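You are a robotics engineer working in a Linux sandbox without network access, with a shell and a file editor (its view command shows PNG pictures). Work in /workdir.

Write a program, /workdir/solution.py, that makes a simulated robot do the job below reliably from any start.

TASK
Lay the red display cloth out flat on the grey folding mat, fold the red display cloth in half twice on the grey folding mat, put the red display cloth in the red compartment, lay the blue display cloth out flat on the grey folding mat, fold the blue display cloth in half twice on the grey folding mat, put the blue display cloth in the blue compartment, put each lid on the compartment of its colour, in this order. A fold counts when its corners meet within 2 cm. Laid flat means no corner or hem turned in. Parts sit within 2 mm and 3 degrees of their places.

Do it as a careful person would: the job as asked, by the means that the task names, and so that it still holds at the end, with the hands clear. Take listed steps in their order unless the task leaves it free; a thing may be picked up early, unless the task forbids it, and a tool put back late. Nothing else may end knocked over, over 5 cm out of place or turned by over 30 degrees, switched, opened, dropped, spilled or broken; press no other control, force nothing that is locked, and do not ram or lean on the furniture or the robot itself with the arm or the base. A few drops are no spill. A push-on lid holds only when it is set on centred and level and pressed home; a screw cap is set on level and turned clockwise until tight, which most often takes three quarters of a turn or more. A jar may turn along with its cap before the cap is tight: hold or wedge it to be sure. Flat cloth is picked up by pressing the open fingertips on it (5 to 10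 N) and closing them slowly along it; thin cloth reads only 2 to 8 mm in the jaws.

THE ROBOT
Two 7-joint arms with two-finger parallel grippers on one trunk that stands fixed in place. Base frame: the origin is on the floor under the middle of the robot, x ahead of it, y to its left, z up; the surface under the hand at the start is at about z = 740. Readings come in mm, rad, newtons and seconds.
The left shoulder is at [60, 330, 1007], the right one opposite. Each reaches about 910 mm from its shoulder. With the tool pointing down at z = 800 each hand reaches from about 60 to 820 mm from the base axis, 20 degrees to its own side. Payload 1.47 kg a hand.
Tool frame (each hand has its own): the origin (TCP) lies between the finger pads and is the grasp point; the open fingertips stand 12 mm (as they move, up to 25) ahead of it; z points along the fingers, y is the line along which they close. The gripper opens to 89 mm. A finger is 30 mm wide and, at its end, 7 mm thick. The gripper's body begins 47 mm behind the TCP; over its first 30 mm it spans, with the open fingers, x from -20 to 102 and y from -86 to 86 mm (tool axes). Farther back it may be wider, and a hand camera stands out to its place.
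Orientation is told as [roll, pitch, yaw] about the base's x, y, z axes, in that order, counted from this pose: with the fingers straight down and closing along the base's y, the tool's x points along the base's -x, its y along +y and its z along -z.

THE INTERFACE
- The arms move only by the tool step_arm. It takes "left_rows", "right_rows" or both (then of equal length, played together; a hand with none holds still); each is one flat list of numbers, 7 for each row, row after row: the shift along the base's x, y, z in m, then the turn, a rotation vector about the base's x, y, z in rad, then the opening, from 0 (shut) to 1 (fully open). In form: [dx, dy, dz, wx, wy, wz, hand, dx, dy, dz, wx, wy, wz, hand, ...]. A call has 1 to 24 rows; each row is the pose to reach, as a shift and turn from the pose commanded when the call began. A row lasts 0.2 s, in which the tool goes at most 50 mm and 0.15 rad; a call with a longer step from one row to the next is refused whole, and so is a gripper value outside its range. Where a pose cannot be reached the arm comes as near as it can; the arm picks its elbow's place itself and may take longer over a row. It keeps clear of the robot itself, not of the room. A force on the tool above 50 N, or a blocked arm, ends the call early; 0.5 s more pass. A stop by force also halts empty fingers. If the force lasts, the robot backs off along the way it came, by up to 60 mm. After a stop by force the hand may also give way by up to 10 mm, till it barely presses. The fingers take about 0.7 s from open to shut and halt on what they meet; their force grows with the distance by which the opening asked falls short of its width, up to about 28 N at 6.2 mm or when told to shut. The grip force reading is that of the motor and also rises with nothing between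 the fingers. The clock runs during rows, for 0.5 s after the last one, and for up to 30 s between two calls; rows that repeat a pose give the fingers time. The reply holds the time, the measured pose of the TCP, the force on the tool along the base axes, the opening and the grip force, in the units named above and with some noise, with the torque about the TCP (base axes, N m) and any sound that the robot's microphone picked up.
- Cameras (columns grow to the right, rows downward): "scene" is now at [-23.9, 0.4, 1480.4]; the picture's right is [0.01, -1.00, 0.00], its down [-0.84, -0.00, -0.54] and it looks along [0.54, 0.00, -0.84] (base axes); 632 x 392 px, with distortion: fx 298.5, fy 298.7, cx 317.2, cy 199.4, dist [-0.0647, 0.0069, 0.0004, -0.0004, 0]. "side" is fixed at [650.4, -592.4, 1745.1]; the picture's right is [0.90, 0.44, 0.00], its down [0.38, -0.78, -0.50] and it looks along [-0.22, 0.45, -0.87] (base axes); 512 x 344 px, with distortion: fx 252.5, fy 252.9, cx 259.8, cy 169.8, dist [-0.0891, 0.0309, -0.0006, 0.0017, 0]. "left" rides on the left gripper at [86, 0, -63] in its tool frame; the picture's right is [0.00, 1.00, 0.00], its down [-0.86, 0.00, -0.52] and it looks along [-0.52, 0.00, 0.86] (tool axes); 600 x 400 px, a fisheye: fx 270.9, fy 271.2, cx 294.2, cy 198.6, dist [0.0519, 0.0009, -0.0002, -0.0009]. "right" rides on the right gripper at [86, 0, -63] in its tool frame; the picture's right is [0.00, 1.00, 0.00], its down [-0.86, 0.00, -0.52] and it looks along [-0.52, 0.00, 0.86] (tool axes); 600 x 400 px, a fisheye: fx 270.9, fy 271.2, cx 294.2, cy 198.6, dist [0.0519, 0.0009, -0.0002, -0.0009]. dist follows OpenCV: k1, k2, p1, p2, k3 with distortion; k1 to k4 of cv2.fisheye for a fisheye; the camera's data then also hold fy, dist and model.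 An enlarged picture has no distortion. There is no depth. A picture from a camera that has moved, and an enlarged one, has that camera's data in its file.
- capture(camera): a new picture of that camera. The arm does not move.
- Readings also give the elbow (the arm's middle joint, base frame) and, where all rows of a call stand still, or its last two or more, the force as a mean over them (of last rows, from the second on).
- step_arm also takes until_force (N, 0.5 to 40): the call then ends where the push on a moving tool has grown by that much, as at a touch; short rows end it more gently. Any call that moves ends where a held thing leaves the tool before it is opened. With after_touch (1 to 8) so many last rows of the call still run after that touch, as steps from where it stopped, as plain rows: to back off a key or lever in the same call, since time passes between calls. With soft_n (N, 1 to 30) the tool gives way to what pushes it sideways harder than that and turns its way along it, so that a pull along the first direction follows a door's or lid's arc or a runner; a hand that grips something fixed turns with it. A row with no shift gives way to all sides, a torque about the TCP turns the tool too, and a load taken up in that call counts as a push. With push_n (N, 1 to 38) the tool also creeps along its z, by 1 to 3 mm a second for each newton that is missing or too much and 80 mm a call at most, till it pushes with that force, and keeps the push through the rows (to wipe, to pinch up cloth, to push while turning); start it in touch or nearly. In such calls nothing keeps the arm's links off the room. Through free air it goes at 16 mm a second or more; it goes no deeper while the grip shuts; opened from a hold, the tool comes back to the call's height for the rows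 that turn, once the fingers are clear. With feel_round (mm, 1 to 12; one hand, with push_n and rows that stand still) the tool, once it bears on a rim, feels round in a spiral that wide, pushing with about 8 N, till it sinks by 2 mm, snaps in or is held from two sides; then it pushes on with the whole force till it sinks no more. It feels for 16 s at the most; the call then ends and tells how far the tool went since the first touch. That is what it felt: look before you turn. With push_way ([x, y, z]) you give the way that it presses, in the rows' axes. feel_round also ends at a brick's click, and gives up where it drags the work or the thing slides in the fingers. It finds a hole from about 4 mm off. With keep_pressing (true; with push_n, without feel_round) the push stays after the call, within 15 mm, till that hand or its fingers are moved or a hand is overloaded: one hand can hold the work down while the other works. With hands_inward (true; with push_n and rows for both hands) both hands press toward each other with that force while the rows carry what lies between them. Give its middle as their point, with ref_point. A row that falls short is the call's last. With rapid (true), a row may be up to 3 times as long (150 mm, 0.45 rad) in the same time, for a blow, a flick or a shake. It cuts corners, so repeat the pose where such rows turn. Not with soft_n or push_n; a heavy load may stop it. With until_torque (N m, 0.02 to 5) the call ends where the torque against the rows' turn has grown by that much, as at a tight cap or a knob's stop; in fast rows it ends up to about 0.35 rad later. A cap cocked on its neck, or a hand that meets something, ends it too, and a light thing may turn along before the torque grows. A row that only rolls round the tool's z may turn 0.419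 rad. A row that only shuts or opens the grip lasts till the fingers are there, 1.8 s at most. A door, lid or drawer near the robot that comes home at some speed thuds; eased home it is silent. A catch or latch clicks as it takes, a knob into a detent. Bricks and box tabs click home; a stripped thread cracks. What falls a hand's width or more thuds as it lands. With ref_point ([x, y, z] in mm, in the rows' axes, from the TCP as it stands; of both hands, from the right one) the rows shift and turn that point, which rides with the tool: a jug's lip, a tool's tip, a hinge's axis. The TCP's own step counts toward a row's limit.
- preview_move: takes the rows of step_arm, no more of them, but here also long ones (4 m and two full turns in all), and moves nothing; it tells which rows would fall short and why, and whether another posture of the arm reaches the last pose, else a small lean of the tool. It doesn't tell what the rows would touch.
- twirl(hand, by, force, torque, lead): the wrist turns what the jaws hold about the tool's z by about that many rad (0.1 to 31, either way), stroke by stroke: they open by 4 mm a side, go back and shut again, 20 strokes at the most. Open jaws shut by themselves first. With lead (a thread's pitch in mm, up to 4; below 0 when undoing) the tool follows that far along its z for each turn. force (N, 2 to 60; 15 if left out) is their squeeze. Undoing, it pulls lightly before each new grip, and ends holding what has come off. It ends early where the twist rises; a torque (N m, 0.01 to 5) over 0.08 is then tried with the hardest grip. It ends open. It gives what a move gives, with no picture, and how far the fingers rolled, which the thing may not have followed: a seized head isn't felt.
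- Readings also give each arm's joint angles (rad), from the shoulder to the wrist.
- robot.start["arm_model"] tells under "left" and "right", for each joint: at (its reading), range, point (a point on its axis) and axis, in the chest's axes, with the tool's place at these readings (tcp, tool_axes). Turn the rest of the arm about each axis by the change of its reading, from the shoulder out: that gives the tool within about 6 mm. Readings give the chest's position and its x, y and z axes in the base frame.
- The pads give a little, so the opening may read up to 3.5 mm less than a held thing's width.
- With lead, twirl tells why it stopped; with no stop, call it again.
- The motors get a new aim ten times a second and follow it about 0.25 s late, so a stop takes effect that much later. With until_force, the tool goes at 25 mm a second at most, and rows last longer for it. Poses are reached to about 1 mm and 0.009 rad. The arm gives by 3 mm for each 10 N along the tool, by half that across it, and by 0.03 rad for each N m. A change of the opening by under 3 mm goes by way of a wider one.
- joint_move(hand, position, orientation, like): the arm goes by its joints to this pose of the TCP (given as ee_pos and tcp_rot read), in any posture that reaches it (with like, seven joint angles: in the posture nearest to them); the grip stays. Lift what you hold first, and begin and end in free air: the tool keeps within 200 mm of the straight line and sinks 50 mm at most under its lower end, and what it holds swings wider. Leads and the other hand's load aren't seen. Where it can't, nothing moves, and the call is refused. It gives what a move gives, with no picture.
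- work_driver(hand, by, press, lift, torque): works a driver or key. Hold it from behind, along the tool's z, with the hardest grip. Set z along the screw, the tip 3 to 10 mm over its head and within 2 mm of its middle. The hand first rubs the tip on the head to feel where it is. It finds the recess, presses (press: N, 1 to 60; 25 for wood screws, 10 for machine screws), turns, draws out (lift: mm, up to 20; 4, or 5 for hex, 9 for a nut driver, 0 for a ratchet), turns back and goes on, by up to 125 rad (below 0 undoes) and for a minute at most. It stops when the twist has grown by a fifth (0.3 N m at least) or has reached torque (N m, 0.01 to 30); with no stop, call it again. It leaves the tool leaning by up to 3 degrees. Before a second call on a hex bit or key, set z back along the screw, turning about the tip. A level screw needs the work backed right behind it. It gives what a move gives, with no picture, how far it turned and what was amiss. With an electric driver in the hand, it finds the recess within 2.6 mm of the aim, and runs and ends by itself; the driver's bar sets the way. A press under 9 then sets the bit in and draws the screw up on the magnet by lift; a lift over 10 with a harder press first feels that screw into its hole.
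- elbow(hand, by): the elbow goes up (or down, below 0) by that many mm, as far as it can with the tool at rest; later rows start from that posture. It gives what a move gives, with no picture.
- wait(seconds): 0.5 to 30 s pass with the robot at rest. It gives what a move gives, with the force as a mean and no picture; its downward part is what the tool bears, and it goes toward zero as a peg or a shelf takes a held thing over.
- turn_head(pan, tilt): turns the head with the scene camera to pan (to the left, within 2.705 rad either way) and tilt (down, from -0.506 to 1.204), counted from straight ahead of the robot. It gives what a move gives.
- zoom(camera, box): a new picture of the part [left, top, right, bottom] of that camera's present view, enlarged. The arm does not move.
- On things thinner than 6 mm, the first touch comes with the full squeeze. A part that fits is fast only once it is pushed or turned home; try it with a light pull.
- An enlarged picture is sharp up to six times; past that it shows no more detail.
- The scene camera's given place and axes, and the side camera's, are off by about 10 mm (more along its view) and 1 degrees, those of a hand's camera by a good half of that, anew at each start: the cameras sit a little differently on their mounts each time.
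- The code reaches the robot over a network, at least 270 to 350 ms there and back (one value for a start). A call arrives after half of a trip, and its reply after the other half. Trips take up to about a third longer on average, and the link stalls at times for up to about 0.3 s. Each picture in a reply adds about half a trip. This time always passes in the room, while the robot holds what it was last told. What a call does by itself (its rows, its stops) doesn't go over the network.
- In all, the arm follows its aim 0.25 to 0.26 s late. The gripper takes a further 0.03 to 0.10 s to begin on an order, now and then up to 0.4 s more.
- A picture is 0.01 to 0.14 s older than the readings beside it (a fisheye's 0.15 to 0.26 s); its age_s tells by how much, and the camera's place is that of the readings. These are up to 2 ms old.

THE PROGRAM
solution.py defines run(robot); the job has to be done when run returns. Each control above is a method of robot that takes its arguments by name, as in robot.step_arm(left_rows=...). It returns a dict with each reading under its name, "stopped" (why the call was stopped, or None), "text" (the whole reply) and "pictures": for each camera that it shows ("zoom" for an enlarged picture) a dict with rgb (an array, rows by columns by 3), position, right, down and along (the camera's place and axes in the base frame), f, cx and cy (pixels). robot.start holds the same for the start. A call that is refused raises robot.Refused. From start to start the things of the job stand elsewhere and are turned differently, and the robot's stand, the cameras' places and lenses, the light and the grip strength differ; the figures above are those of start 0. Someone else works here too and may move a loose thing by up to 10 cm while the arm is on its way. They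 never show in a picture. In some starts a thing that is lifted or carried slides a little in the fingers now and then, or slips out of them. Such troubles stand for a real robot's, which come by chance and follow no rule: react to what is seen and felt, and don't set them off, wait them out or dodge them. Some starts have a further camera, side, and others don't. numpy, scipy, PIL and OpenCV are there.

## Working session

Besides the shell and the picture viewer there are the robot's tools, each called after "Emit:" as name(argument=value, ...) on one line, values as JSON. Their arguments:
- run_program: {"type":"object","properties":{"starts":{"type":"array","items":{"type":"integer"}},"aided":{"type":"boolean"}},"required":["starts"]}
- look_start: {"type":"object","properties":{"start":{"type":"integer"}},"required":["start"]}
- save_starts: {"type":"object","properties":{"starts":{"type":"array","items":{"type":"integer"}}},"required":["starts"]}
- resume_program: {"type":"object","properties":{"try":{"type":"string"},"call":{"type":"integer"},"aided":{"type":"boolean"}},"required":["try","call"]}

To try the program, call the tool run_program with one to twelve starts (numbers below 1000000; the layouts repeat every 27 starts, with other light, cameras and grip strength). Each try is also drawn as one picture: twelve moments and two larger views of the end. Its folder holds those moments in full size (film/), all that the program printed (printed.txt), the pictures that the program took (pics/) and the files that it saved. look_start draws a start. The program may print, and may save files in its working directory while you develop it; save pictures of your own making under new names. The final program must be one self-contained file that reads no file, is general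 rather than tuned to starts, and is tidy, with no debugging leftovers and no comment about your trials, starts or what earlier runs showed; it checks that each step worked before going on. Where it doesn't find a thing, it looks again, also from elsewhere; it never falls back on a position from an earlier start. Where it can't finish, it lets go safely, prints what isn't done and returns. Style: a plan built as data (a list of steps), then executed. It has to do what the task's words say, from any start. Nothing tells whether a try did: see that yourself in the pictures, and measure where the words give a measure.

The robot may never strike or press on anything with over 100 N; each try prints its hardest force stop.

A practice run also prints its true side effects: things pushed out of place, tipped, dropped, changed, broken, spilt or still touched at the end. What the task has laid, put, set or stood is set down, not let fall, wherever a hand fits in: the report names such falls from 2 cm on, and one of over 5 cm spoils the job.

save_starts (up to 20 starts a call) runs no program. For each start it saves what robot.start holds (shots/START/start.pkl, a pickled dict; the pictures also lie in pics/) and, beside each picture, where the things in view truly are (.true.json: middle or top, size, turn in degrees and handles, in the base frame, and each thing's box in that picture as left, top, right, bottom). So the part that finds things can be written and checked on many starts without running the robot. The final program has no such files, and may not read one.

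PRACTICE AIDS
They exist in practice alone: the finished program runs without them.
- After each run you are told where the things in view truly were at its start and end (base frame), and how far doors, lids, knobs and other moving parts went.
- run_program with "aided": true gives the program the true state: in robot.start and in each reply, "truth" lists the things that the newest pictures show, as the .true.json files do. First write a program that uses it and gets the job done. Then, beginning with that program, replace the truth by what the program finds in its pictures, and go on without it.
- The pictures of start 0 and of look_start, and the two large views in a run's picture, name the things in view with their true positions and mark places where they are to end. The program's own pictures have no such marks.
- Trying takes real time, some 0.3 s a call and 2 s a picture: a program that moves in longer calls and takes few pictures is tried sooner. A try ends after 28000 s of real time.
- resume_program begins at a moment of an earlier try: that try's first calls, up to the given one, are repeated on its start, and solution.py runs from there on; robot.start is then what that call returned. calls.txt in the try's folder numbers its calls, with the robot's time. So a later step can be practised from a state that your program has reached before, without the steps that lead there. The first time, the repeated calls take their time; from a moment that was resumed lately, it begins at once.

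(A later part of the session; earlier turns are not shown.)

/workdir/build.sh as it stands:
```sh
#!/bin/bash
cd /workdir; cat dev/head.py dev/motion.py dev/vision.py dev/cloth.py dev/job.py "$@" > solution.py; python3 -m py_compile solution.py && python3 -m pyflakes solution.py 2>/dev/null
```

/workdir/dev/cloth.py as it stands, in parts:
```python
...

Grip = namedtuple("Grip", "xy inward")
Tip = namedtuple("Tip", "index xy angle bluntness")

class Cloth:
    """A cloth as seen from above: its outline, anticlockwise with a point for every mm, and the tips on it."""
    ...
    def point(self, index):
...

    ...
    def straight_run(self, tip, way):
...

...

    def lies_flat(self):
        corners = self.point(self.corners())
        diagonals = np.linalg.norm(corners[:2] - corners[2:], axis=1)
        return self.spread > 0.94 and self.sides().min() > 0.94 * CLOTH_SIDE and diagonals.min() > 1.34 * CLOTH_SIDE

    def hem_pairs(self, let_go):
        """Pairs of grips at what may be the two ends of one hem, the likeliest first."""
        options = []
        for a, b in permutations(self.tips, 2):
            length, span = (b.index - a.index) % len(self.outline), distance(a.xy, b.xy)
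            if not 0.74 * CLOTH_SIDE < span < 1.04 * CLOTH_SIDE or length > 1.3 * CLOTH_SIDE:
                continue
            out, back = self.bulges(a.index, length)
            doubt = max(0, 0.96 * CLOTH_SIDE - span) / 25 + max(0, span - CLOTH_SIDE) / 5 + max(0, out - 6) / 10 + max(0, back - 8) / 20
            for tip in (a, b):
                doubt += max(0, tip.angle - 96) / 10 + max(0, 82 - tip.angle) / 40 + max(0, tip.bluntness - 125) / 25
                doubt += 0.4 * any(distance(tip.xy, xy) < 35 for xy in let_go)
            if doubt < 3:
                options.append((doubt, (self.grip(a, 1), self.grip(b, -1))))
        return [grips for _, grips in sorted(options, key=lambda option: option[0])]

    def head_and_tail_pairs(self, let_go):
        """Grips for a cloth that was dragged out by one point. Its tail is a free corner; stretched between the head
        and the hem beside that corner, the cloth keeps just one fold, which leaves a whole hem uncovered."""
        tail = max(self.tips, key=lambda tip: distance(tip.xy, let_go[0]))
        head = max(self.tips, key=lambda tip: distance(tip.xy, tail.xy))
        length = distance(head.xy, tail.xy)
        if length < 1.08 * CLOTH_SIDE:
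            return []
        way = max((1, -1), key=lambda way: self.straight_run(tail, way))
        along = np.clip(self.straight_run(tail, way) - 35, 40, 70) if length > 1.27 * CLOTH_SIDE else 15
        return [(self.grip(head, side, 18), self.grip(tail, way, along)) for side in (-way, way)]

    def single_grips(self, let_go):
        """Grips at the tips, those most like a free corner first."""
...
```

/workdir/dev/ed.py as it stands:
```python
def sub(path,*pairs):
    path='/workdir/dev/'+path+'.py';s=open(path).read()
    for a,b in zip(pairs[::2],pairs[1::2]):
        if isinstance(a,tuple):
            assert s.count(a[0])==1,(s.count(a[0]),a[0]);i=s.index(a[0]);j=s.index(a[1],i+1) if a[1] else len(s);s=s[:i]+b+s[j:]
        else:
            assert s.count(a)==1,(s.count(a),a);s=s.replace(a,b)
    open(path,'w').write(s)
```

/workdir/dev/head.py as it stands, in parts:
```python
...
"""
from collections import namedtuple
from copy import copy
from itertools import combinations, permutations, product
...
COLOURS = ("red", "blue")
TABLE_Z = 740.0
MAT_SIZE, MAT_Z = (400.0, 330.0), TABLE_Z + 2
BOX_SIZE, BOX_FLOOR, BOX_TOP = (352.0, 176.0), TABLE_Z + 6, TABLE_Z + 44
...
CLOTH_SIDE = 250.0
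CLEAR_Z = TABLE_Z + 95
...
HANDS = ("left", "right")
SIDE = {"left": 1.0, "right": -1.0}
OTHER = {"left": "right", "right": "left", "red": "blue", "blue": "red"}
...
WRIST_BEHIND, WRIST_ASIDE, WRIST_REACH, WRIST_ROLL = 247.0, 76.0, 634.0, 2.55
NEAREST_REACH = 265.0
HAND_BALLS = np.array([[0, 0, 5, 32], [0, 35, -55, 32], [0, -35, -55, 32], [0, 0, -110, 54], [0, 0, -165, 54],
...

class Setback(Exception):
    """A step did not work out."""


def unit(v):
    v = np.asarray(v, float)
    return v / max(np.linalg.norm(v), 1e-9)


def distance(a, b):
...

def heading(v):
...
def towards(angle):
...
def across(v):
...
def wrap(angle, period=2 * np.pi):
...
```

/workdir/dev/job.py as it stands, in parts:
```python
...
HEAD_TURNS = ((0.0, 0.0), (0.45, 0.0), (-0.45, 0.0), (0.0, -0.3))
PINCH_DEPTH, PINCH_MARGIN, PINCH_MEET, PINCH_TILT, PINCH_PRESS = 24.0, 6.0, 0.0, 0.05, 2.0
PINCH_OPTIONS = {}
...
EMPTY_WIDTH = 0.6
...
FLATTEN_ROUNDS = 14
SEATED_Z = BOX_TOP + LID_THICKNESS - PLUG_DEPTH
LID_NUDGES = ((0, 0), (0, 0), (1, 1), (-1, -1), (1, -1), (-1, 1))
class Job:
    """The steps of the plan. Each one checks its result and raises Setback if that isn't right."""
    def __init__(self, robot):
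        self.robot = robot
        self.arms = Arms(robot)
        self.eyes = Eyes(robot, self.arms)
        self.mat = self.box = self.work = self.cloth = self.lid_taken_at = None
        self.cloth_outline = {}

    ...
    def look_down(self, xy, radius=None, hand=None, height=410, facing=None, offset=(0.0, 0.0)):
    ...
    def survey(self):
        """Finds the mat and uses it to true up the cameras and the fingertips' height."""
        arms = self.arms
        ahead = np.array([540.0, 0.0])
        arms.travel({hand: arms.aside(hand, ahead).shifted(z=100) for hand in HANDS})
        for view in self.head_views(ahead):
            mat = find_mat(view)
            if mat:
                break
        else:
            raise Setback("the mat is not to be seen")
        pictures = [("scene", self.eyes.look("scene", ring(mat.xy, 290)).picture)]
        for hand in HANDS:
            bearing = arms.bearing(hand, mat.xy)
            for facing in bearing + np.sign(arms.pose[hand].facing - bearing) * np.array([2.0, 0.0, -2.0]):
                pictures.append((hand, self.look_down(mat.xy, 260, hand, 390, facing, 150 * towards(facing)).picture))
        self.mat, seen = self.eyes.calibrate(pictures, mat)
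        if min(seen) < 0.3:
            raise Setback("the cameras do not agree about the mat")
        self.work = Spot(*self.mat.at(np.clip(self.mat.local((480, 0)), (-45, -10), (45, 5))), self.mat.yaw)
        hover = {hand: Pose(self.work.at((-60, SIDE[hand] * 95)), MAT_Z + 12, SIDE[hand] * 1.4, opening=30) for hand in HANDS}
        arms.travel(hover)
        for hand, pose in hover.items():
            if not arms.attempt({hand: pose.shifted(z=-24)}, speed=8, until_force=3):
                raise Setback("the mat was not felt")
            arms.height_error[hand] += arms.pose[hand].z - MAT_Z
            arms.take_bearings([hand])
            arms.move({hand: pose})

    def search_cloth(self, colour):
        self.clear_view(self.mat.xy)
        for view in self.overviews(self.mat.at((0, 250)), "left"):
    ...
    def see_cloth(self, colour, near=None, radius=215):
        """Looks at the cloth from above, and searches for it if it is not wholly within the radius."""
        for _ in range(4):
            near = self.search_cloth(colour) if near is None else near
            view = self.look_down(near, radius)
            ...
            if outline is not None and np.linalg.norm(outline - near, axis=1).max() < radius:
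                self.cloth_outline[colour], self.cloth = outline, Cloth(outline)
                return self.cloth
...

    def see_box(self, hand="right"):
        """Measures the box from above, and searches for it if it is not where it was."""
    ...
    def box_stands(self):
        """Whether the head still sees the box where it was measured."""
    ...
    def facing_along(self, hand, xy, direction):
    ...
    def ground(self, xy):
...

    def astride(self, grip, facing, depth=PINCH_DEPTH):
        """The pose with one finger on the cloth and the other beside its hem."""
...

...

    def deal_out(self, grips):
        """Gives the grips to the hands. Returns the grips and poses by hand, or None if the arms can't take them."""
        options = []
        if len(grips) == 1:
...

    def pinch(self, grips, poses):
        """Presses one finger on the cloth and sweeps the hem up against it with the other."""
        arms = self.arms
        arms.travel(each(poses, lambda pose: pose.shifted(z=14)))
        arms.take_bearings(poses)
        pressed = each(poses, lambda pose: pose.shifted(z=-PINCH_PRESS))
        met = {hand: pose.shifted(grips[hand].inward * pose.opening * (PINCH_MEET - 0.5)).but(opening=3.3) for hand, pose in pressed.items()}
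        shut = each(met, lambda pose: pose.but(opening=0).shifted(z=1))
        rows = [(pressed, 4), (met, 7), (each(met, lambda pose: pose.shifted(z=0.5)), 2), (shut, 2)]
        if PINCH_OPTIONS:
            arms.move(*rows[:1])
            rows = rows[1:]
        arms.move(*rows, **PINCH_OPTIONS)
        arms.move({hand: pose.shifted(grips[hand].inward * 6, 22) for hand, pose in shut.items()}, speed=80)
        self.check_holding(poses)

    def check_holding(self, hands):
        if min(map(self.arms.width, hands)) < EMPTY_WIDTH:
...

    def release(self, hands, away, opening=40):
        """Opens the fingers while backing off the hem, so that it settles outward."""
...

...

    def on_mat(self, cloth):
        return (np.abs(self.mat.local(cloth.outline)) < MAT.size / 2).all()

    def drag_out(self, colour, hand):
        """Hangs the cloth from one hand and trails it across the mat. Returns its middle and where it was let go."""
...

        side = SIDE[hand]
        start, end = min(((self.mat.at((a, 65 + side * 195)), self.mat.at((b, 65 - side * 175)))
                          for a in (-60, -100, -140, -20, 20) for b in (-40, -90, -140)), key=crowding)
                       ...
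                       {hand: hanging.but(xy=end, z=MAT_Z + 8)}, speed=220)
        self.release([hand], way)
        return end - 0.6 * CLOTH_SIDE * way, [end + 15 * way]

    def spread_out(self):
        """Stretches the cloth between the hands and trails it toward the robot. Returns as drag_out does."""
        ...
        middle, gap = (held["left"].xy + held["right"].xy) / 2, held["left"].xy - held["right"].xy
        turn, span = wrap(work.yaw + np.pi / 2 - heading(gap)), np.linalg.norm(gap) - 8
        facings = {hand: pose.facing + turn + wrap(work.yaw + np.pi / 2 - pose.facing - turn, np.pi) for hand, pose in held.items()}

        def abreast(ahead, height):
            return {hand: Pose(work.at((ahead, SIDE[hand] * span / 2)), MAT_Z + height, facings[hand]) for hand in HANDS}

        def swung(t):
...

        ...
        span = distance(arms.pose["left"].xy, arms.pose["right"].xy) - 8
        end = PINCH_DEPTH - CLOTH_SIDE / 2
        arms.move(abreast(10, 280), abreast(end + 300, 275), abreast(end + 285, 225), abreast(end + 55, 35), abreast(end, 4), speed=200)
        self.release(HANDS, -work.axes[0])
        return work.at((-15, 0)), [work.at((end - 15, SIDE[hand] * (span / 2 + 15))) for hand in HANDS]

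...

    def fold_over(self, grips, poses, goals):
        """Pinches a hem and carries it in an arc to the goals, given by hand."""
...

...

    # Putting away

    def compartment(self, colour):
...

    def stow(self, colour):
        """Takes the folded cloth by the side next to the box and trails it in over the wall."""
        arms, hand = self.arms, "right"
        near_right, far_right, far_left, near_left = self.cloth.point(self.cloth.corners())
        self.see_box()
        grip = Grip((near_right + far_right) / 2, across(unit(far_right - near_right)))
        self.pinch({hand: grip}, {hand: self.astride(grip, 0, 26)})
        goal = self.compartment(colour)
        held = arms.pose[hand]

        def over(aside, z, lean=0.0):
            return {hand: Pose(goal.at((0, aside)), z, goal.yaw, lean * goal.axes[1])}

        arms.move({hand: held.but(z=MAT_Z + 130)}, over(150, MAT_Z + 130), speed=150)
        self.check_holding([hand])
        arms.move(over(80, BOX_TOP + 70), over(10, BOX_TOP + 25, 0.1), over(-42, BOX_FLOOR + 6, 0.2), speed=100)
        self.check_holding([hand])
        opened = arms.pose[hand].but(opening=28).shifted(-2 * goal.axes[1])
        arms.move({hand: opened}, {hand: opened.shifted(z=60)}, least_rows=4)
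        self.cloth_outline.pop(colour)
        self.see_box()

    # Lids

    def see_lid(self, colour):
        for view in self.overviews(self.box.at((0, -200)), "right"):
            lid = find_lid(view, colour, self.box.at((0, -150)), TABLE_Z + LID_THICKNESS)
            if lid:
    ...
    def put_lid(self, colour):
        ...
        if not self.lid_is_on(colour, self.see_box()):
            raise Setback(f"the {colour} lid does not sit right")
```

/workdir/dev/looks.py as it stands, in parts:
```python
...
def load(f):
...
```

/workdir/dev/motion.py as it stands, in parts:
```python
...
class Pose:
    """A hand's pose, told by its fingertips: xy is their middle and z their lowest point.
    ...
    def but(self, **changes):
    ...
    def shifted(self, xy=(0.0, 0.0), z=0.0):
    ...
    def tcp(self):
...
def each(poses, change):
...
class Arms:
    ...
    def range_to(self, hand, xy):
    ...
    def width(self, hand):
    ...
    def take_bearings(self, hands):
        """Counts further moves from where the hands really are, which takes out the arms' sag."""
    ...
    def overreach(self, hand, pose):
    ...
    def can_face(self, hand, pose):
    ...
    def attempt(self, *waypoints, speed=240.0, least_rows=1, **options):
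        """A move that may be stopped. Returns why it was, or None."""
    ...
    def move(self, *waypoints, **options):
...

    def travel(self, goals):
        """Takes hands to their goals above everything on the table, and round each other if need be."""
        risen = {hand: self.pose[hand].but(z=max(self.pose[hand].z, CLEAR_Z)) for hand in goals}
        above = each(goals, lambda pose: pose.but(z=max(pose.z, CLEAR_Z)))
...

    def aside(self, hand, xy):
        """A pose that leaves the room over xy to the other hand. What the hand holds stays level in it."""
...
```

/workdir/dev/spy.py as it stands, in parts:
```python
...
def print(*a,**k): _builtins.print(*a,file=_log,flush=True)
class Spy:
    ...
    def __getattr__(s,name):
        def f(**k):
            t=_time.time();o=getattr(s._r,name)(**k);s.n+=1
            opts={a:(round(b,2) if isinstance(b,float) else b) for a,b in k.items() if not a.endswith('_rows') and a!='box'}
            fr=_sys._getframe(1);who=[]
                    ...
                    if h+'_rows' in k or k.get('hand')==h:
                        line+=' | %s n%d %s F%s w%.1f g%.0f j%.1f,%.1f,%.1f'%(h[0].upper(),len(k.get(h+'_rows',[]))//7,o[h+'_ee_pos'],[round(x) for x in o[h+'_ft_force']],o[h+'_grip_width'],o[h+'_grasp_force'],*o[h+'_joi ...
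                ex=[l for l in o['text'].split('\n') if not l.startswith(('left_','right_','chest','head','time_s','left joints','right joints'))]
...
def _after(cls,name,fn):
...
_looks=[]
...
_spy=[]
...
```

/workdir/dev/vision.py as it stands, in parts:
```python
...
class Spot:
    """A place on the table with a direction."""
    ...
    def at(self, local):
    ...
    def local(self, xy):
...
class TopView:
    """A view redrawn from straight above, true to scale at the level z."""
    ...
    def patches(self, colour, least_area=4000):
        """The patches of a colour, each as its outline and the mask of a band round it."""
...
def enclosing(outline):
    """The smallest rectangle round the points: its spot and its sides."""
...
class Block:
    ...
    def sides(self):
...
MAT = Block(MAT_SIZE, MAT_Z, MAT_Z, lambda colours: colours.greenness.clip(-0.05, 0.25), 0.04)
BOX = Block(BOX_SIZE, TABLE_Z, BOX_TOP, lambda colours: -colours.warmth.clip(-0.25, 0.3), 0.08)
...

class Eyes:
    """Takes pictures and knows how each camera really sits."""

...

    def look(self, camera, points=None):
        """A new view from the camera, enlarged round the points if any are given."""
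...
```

```bash
cd /workdir/dev; cp job.py job_008.py; python3 - <<'E'
from ed import sub
sub('head','''class Setback(Exception):
    """A step did not work out."""
''','''class Setback(Exception):
    """A step did not work out."""


class Unfolded(Setback):
    """The cloth has lost its shape and has to be laid out anew."""
''','NEAREST_REACH = 265.0','NEAREST_REACH, WOUND_UP = 265.0, 0.7',
'from collections import namedtuple\n','from collections import Counter, namedtuple\nfrom contextlib import suppress\n')
sub('motion','''    def travel(self, goals):
        """Takes hands to their goals above everything on the table, and round each other if need be."""
''','''    def unwind(self, hand):
        """Brings the elbow back over the arm's line if the joints have wound up. The hand ends where it is."""
        joints, pose = self.reading[hand + "_joint angles"], self.pose[hand]
        if abs(joints[2]) > WOUND_UP or abs(joints[4]) > 2 * WOUND_UP or joints[5] < 0:
            bearing = self.bearing(hand, pose.xy - WRIST_BEHIND * pose.lean)
            like = np.array([-SIDE[hand] * bearing, 0, 0, joints[3], 0, 1.2, SIDE[hand] * (pose.facing - bearing)])
            angles = (pose.rotation * Rotation.from_euler("y", -np.pi)).as_euler("xyz")
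            with suppress(self.robot.Refused):
                self.reading = self.robot.joint_move(hand=hand, position=pose.tcp.tolist(), orientation=angles.tolist(), like=like.tolist())
                if self.reading["stopped"]:
                    self.take_bearings([hand])

    def travel(self, goals):
        """Takes hands to their goals above everything on the table, and round each other if need be."""
        for hand in goals:
            if self.pose[hand].opening > 0 and self.pose[hand].z > CLEAR_Z + 80 > goals[hand].z:
                self.unwind(hand)
''')
sub('cloth','''Grip = namedtuple("Grip", "xy inward")
''','''# A pinch begins with one finger depth mm in on the cloth and the other margin mm beside it, the first one higher by
# tilt. They meet at the outer finger (meet 0), which draws the top layer along, or at the inner one (meet 1).
Pinch = namedtuple("Pinch", "depth margin meet tilt")
TOP_LAYER, TWO_LAYERS, FOUR_LAYERS = Pinch(24, 6, 0.0, 0.05), Pinch(34, 6, 1.0, 0.06), Pinch(28, 7, 1.0, 0.15)
Grip = namedtuple("Grip", "xy inward pinch", defaults=[TOP_LAYER])
''',
('    def lies_flat(self):','    def hem_pairs'),'''    def lies_flat(self, slack=0.0):
        corners = self.point(self.corners())
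        diagonals = np.linalg.norm(corners[:2] - corners[2:], axis=1)
        return (self.spread > 0.96 - slack and self.sides().min() > (0.94 - slack) * CLOTH_SIDE
                and diagonals.min() > (1.34 - slack) * CLOTH_SIDE)

    def lies_halved(self):
        return 0.43 < self.spread < 0.57 and (np.abs(self.sides() - [123, 251, 123, 251]) < 16).all()

    def lies_quartered(self):
        return 0.2 < self.spread < 0.31 and (np.abs(self.sides() - 124) < 18).all()

''',
('        way = max((1, -1), key=lambda way: self.straight_run(tail, way))\n        along','        return [(self.grip(head'),'''        shorter, (run, way) = sorted((self.straight_run(tail, way), way) for way in (1, -1))
        free = length > 1.27 * CLOTH_SIDE and 72 < tail.angle < 110 and shorter[0] > 50 and run > 70
        along = min(run - 35, 55) if free else 15
''')
sub('job',('PINCH_DEPTH, PINCH_MARGIN, PINCH_MEET, PINCH_TILT, PINCH_PRESS =','SEATED_Z = '),'''PINCH_PRESS, EMPTY_WIDTH = 2.0, 0.6
FOLD_RISE, FOLD_FALL = ((0.1, 36), (0.3, 72), (0.5, 84)), ((0.65, 76), (0.85, 46), (0.97, 20))
FLATTEN_ROUNDS = 12
''',
('    def astride(self','    def deal_out'),'''    def astride(self, grip, facing):
        """The pose with one finger on the cloth and the other beside its hem."""
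        depth, margin, _, tilt = grip.pinch
        xy = grip.xy + grip.inward * (depth - margin) / 2
        facing += wrap(heading(grip.inward) + np.pi / 2 - facing, np.pi)
        return Pose(xy, self.ground(xy), facing, tilt * grip.inward, depth + margin)

    def effort(self, hand, pose):
        """How awkward a pose on the table is for the arm; infinite if it is too much so."""
        over = self.arms.overreach(hand, pose)
        room = 20 + 25 * np.abs(self.box.axes @ across(towards(pose.facing)))
        fits = (over < 150 and self.arms.range_to(hand, pose.xy) > NEAREST_REACH and self.arms.can_face(hand, pose)
                and (np.abs(self.box.local(pose.xy)) > BOX.size / 2 + room).any())
        return max(over, 0) / 40 if fits else np.inf

''',
('    def pinch(self','    def check_holding'),'''    def pinch(self, grips, poses):
        """Presses the fingers down astride the hem, closes them slowly and lifts it a little."""
        arms = self.arms
        others = {OTHER[hand]: arms.aside(OTHER[hand], pose.xy) for hand, pose in poses.items()}
        arms.travel({**others, **each(poses, lambda pose: pose.shifted(z=14))})
        arms.take_bearings(poses)
        pressed = each(poses, lambda pose: pose.shifted(z=-PINCH_PRESS))
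        met = {hand: pose.shifted(grips[hand].inward * pose.opening * (grips[hand].pinch.meet - 0.5)).but(opening=3.3)
               for hand, pose in pressed.items()}
        shut = each(met, lambda pose: pose.but(opening=0).shifted(z=1))
        if arms.attempt((pressed, 4), (met, 7), (each(met, lambda pose: pose.shifted(z=0.5)), 2), (shut, 2)):
            arms.move(each({hand: arms.pose[hand] for hand in poses}, lambda pose: pose.but(opening=0)))
        arms.move({hand: pose.shifted(grips[hand].inward * 6, 22) for hand, pose in shut.items()}, speed=80)
        self.check_holding(poses)

''',
('    def release(self','    def on_mat'),'''    def release(self, hands, away, sweep=28):
        """Opens the fingers and strokes the hem outward, so that it settles."""
        self.check_holding(hands)
        opened = {hand: self.arms.pose[hand].shifted(away * 15).but(opening=30) for hand in hands}
        swept = each(opened, lambda pose: pose.shifted(away * sweep))
        self.arms.move((opened, 3), (swept, 3), (each(swept, lambda pose: pose.shifted(z=50)), 2))

    def let_go(self):
        """Sets down whatever the hands still hold, a lid where it came from and cloth on the mat, and opens them."""
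        arms = self.arms
        holding = {hand: pose for hand, pose in arms.pose.items() if pose.opening == 0 and arms.width(hand) >= EMPTY_WIDTH}
        with suppress(Setback, self.robot.Refused):
            if holding and self.lid_taken_at:
                arms.travel({"right": self.lid_taken_at.shifted(z=15)})
                arms.attempt({"right": self.lid_taken_at.shifted(z=-2)}, speed=20, until_force=4)
            elif holding:
                inward = self.mat.axes[1] * max(0, -110 - min(self.mat.local(pose.xy)[1] for pose in holding.values()))
                if inward.any():
                    arms.travel(each(arms.pose, lambda pose: pose.shifted(inward).but(z=max(pose.z, CLEAR_Z))))
                arms.attempt(each(holding, lambda pose: pose.shifted(inward).but(z=MAT_Z + 12)), speed=120)
        self.lid_taken_at = None
        arms.attempt(each(arms.pose, lambda pose: pose.but(opening=max(pose.opening, 40)).shifted(z=4)), least_rows=3)

    # Laying out flat

    def lay_flat(self, colour):
        """Hangs the cloth from ever better grips and drags it down on the mat till it lies flat."""
        near, let_go, spreads = None, [], []
        for done in range(FLATTEN_ROUNDS):
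            cloth = self.see_cloth(colour, near)
            if self.in_the_way(OTHER[colour]):
                self.pull_aside(OTHER[colour])
                cloth = self.see_cloth(colour)
            if cloth.lies_flat(0.02 if done > 7 else 0.0) and self.on_mat(cloth):
                return
            stalled = len(spreads) > 2 and cloth.spread < min(spreads[-2] + 0.05, 0.85)
            options = cloth.hem_pairs(let_go) if cloth.spread > (0.4 if spreads else 0.52) and not stalled else []
            options += cloth.head_and_tail_pairs(let_go) if len(let_go) == 1 else []
            grips, poses = self.first_to_suit(options + cloth.single_grips(let_go))
            try:
                spreads = spreads + [cloth.spread] if len(grips) == 2 else []
                self.pinch(grips, poses)
                near, let_go = self.spread_out() if len(grips) == 2 else self.drag_out(colour, *grips)
            except Setback as setback:
                print(f"Trying again: {setback}.")
                near = np.mean([self.arms.pose[hand].xy for hand in grips] + [cloth.middle], axis=0)
                let_go = [grip.xy for grip in grips.values()] * 2
                self.let_go()
        raise Setback(f"the {colour} cloth does not come flat")

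    def first_to_suit(self, options):
        for dealt in filter(None, map(self.deal_out, options)):
            return dealt
        raise Setback("the cloth lies out of reach")

    def in_the_way(self, colour):
        """Whether the last look showed a cloth that is still to be done on the middle of the mat."""
        top = TopView(self.view, self.work.at((10, 0)), 145, MAT_Z, 3)
        return colour in self.cloth_outline and any(True for _ in top.patches(colour, 300))

    def pull_aside(self, colour):
        cloth = self.see_cloth(colour)
        grips, poses = self.first_to_suit(sorted(cloth.single_grips([]), key=lambda option: -option[0].xy[1]))
        self.pinch(grips, poses)
        for hand in grips:
            held = self.arms.pose[hand].but(lean=(0, 0))
            goal = held.but(xy=self.work.at((110, 420 if hand == "left" else 200)), z=MAT_Z + 12)
            self.arms.move({hand: held.shifted(z=60)}, {hand: goal.shifted(z=60), OTHER[hand]: self.arms.aside(OTHER[hand], goal.xy)},
                           {hand: goal})
        self.let_go()

''',
'''        return (np.abs(self.mat.local(cloth.outline)) < MAT.size / 2).all()
''','''        """Whether the cloth lies on the mat, and squarely enough before the robot to be folded."""
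        turn = wrap(enclosing(cloth.outline)[0].yaw - self.work.yaw, np.pi / 2)
        return (np.abs(self.mat.local(cloth.outline)) < MAT.size / 2).all() and abs(turn) < 0.3 and distance(cloth.middle, self.work.xy) < 60
''',
'self.mat.at((b, 65 - side * 175))','self.mat.at((b, 65 - side * 160))',
'self.release([hand], way)\n        return end','self.release([hand], way, 15)\n        return end',
'''            return {hand: Pose(work.at((ahead, SIDE[hand] * span / 2)), MAT_Z + height, facings[hand]) for hand in HANDS}
''','''            return {hand: Pose(work.at((ahead, aside + SIDE[hand] * span / 2)), MAT_Z + height, facings[hand]) for hand in HANDS}
''',
'turn, span = wrap(work.yaw + np.pi / 2 - heading(gap)), np.linalg.norm(gap) - 8','turn, span, aside = wrap(work.yaw + np.pi / 2 - heading(gap)), np.linalg.norm(gap) - 8, 0.0',
'        end = PINCH_DEPTH - CLOTH_SIDE / 2\n','        end, aside = 15 - CLOTH_SIDE / 2, max(0.0, span - CLOTH_SIDE) / 2\n',
'return work.at((-15, 0)), [work.at((end - 15, SIDE[hand] * (span / 2 + 15))) for hand in HANDS]','return work.at((-15, aside)), [work.at((end - 15, aside + SIDE[hand] * (span / 2 + 15))) for hand in HANDS]',
('    def fold_over(self','    # Putting away'),'''    def fold_over(self, colour, grips, poses, corners, flap, height):
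        """Pinches a hem and carries it in an arc onto the opposite corners, which are measured again on the way.

        corners tells by hand which ones it aims between. flap is the length of the hem in the fingers.
        """
        arms = self.arms
        self.pinch(grips, poses)
        held = {hand: arms.pose[hand].but(lean=(0, 0)) for hand in poses}
        way = unit(sum(grip.inward for grip in grips.values()))

        def arc(stations):
            goals = {hand: np.mean(points, axis=0) - flap * way for hand, points in corners.items()}
            middle, start = np.mean(list(goals.values()), axis=0), np.mean([pose.xy for pose in held.values()], axis=0)
            goals = {hand: middle + unit(goal - middle) * distance(held[hand].xy, start) for hand, goal in goals.items()}
            return [{hand: pose.but(xy=pose.xy + t * (goals[hand] - pose.xy), z=MAT_Z + z) for hand, pose in held.items()}
                    for t, z in stations]

        arms.move(*arc(FOLD_RISE), speed=150)
        self.check_holding(poses)
        for hand in poses:
            view = self.eyes.look(hand)
            corners[hand] = [find_corner(view, colour, xy - 12 * way, unit(np.sign(xy - self.cloth.middle))) for xy in corners[hand]]
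        arms.move(*arc(FOLD_FALL), speed=150)
        arms.take_bearings(poses)
        arms.move(*arc([(1.0, height)]), least_rows=2)
        self.release(poses, way)

    def fold(self, colour, move, is_ready, is_folded):
        """Makes the folding move, again if it left the cloth as it was."""
        for _ in range(3):
            near = self.cloth.middle
            try:
                move(colour, *self.cloth.point(self.cloth.corners()))
            except Setback as setback:
                print(f"Trying again: {setback}.")
                self.let_go()
            if is_folded(self.see_cloth(colour, near)):
                return
            if not is_ready(self.cloth):
                break
        raise Unfolded(f"the corners of the {colour} cloth do not meet")

    def fold_once(self, colour):
        self.fold(colour, self.bring_far_hem_near, lambda cloth: cloth.lies_flat(0.03), Cloth.lies_halved)

    def fold_again(self, colour):
        self.fold(colour, self.bring_right_side_left, Cloth.lies_halved, Cloth.lies_quartered)

    def bring_far_hem_near(self, colour, near_right, far_right, far_left, near_left):
        hem = unit(far_left - far_right)
        grips = {"left": Grip(far_left - 15 * hem, across(hem)), "right": Grip(far_right + 15 * hem, across(hem))}
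        poses = {hand: self.astride(grip, SIDE[hand] * np.pi / 2) for hand, grip in grips.items()}
        self.fold_over(colour, grips, poses, {"left": [near_left], "right": [near_right]}, 15, 8)

    def bring_right_side_left(self, colour, near_right, far_right, far_left, near_left):
        hand = min(HANDS, key=lambda hand: self.arms.range_to(hand, self.cloth.middle))
        grip = Grip(near_right + 0.45 * (far_right - near_right), across(unit(far_right - near_right)), TWO_LAYERS)
        self.fold_over(colour, {hand: grip}, {hand: self.astride(grip, 0)}, {hand: [near_left, far_left]}, 0.7 * TWO_LAYERS.depth, 12)

''',
('    def stow(self','    # Lids'),'''    def stow(self, colour):
        """Takes the folded cloth by its spine and trails it in over the compartment's wall."""
        arms, hand = self.arms, "right"
        self.see_box()
        if not self.see_cloth(colour, self.cloth.middle, 130).lies_quartered():
            raise Unfolded(f"the {colour} cloth is no longer folded")
        near_right, far_right, _, _ = self.cloth.point(self.cloth.corners())
        grip = Grip((near_right + far_right) / 2, across(unit(far_right - near_right)), FOUR_LAYERS)
        self.pinch({hand: grip}, {hand: self.astride(grip, 0)})

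        def over(aside, z):
            goal = self.compartment(colour)
            return {hand: Pose(goal.at((0, aside)), z, wrap(goal.yaw, np.pi), 0.1 * goal.axes[1])}

        arms.move({hand: arms.pose[hand].but(z=MAT_Z + 130)}, over(150, MAT_Z + 130), speed=150)
        if not self.box_stands():
            self.see_box("left")
            arms.travel({"left": arms.aside("left", self.mat.xy), **over(150, MAT_Z + 130)})
        self.check_holding([hand])
        arms.move(over(80, BOX_TOP + 70), over(10, BOX_TOP + 25), over(-40, BOX_FLOOR + 10), speed=100)
        self.check_holding([hand])
        opened = arms.pose[hand].but(opening=28).shifted(-4 * self.box.axes[1])
        arms.move({hand: opened}, {hand: opened.shifted(z=60)}, least_rows=3)
        self.cloth_outline.pop(colour)
        self.see_box()

''',
'''            arms.move({hand: pose})

    def search_cloth''','''            arms.move({hand: pose})
        self.see_box()

    def search_cloth''',
'self.cloth_outline[colour], self.cloth = outline, Cloth(outline)','self.cloth_outline[colour], self.cloth, self.view = outline, Cloth(outline), view',
'self.work = self.cloth = self.lid_taken_at','self.work = self.cloth = self.view = self.lid_taken_at',
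'''            raise Setback(f"the {colour} lid does not sit right")
''','''            raise Setback(f"the {colour} lid does not sit right")

    def withdraw(self):
        """Lifts the open hands clear of everything."""
        self.arms.attempt(each(self.arms.pose, lambda pose: pose.but(z=max(pose.z, TABLE_Z + 200))))
''')
sub('vision','''class Eyes:''','''def find_corner(view, colour, near, outward):
    """The point of the cloth close to the place that stands out farthest that way."""
    outlines = [outline for outline, _ in TopView(view, near, 45, MAT_Z + 1, 1).patches(colour, 200)]
    if not outlines:
        raise Setback(f"a corner of the {colour} cloth is not where it was")
    return max(np.vstack(outlines), key=lambda point: point @ outward)


class Eyes:''')
open('plan.py','w').write('''

# ---------------------------------------------------------------- the plan

# back tells how many steps to go back when the cloth has come unfolded.
Step = namedtuple("Step", "words action arguments tries back")

PLAN = [
    Step("find the mat and the box", Job.survey, (), 3, 0),
    *(step for colour in COLOURS for step in (
        Step(f"lay the {colour} cloth out flat on the mat", Job.lay_flat, (colour,), 4, 0),
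        Step(f"fold the {colour} cloth in half", Job.fold_once, (colour,), 6, 1),
        Step(f"fold the {colour} cloth in half again", Job.fold_again, (colour,), 6, 2),
        Step(f"put the {colour} cloth in the {colour} compartment", Job.stow, (colour,), 6, 3))),
    *(Step(f"put the {colour} lid on the {colour} compartment", Job.put_lid, (colour,), 6, 0) for colour in COLOURS),
]


def run(robot):
    job, done, setbacks = Job(robot), 0, Counter()
    while done < len(PLAN) and setbacks[done] < PLAN[done].tries:
        step = PLAN[done]
        try:
            step.action(job, *step.arguments)
            print(f"Done: {step.words}.")
            done += 1
        except (Setback, robot.Refused) as setback:
            print(f"Could not {step.words}: {setback}.")
            job.let_go()
            setbacks[done] += 1
            if isinstance(setback, Unfolded) and setbacks[done] < step.tries:
                done -= step.back
    job.withdraw()
    for step in PLAN[done:]:
        print(f"Not done: {step.words}.")
''')
open('exp5.py','w').write('''_run=run
VARS={'B':Pinch(24,6,0.,.08),'O':Pinch(34,6,1.,.06),'M':Pinch(34,6,.6,.06),'S':Pinch(24,6,1.,.08)}
def run(robot):
    r=Spy(robot,1500);count=[r.id]
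    def pick(self,*a):
        global TWO_LAYERS
        count[0]+=1;v=list(VARS)[count[0]%len(VARS)];TWO_LAYERS=VARS[v];_looks[-1]['variant']=v;print('   VARIANT',v)
    _after(Job,'fold_once',pick)
    def peek(self,res,grips,poses):
        for h,g in grips.items():
            if g.pinch!=TOP_LAYER: r.zoom(camera=h,box=[174,130,414,370]);_looks[-1].setdefault('peek',{})[h]=r.n
    _after(Job,'pinch',peek)
    _after(Job,'stow',lambda self,res,c:print('   STOWED',r.truth.get(c+' display cloth')))
    PLAN[:]=[s._replace(action=getattr(Job,s.action.__name__)) for s in PLAN]
    try: _run(r)
    except BaseException: print(_tb.format_exc())
''')
s=open('spy.py').read()
s+='''_old_fc=find_corner
def find_corner(view,colour,near,outward):
    p=_old_fc(view,colour,near,outward);t=_spy[0].truth.get(colour+' display cloth',{})
    print('   CORNER',near.round(),p.round(),'TRUE',np.array(t.get('own_corners',[]),int).tolist());return p
'''
s=s.replace("if not a.endswith('_rows') and a!='box'}","if not a.endswith('_rows') and a not in('box','position','orientation','like')}")
s=s.replace("j%.1f,%.1f,%.1f'%","j%.1f,%.1f,%.1f,%.1f'%").replace("*o[h+'_joint angles'][4:])","o[h+'_joint angles'][2],*o[h+'_joint angles'][4:])")
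s=s.replace("t=_time.time();o=getattr(s._r,name)(**k);s.n+=1","""try: o=getattr(s._r,name)(**k);s.n+=1
            except s.Refused as e: print('   REFUSED',name,e);raise""")
open('spy.py','w').write(s)
E
cd ..; sed -i 's#dev/job.py "#dev/job.py dev/plan.py "#' build.sh; ./build.sh dev/spy.py dev/exp5.py; echo ok
```

```text
ok
```

```bash
cd /workdir; cat > dev/mock.py <<'E'
import pickle,sys,traceback
exec(''.join(open(f'/workdir/dev/{n}.py').read() for n in('head','motion','vision','cloth','job','plan')))
class Fake:
    class Refused(Exception): pass
    def __init__(s,k):
        s.start=pickle.load(open(f'/workdir/shots/{k}/start.pkl','rb'));s.r=dict(s.start);s.rot={h:Rotation.from_euler('y',np.pi) for h in HANDS};s.rows=0
    def step_arm(s,**k):
        s.r=dict(s.r,stopped=None,text='')
        for h in HANDS:
            if h+'_rows' in k:
                R=np.reshape(k[h+'_rows'],(-1,7));assert len(R)<=24
                P=np.vstack([np.zeros(7),R]);assert np.linalg.norm(np.diff(P[:,:3],axis=0),axis=1).max()<=.05*(3 if k.get('rapid') else 1)
                row=R[min(1,len(R)-1)] if 'until_force' in k else R[-1]
                if 'until_force' in k: s.r['stopped']='force'
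                s.r[h+'_ee_pos']=list(np.add(s.r[h+'_ee_pos'],row[:3]*1e3));s.rot[h]=Rotation.from_rotvec(row[3:6])*s.rot[h]
                s.r[h+'_tcp_rot']=list((s.rot[h]*Rotation.from_euler('y',-np.pi)).as_euler('xyz'));s.r[h+'_grip_width']=max(s.w,row[6]*89)
        s.rows+=len(R);return s.r
    w=2.2
    def joint_move(s,**k): return s.r
    def turn_head(s,**k): return s.r
    def wait(s,**k): return s.r
    def capture(s,camera): return {'pictures':{camera:s.start['pictures'][camera]}}
    def zoom(s,camera,box): return {'pictures':{'zoom':s.start['pictures'][camera]}}
def rect(c,a,b):
    P=c+np.array([[-a,-b],[a,-b],[a,b],[-a,b],[-a,-b]])/2
    return Cloth(np.vstack([np.linspace(p,q,200,endpoint=False) for p,q in zip(P,P[1:])]))
find_corner=lambda v,c,near,o:near
if __name__=='__main__':
  for m in[(440,86),(490,-64),(640,86),(640,36),(590,-64),(440,-114),(540,-14)]:
    r=Fake(0);j=Job(r);j.mat=Spot(*m,0);j.box=Spot(m[0]-15,m[1]-283,0);j.work=Spot(*j.mat.at(np.clip(j.mat.local((480, 0)), (-65, -10), (45, 5))),0)
    def sc(colour,near=None,radius=215):
        j.view=j.look_down(j.work.xy if near is None else near,radius);j.cloth=nxt;j.cloth_outline[colour]=nxt.outline;return nxt
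    j.see_cloth=sc;j.see_box=lambda hand='right':j.look_down(j.box.xy,230,hand,380,j.facing_along(hand,j.box.xy,np.pi/2));j.box_stands=lambda:m[0]>500
    try:
        nxt=rect(j.mat.at((50,150)),120,150);j.pull_aside('blue')
        nxt=rect(j.work.xy,250,250);sc('red');j.pinch(*j.first_to_suit(nxt.hem_pairs([])));j.spread_out();j.lay_flat('red')
        nxt=rect(j.work.xy+(-45,0),124,250);j.fold_once('red')
        nxt=rect(j.work.xy+(-45,62),124,124);j.fold_again('red');j.stow('red');j.stow('blue');j.withdraw();print(m,'ok',r.rows)
    except Exception: print(m,traceback.format_exc()[-500:])
E
sed -i 's/(-45, -10), (45, 5)/(-65, -10), (45, 5)/' dev/job.py; python3 dev/mock.py; ./build.sh dev/spy.py dev/exp5.py
```

```text
(440, 86) ok 497
(490, -64) ok 576
(640, 86) ok 449
(640, 36) ok 450
(590, -64) ok 520
(440, -114) ok 579
(540, -14) ok 521
```

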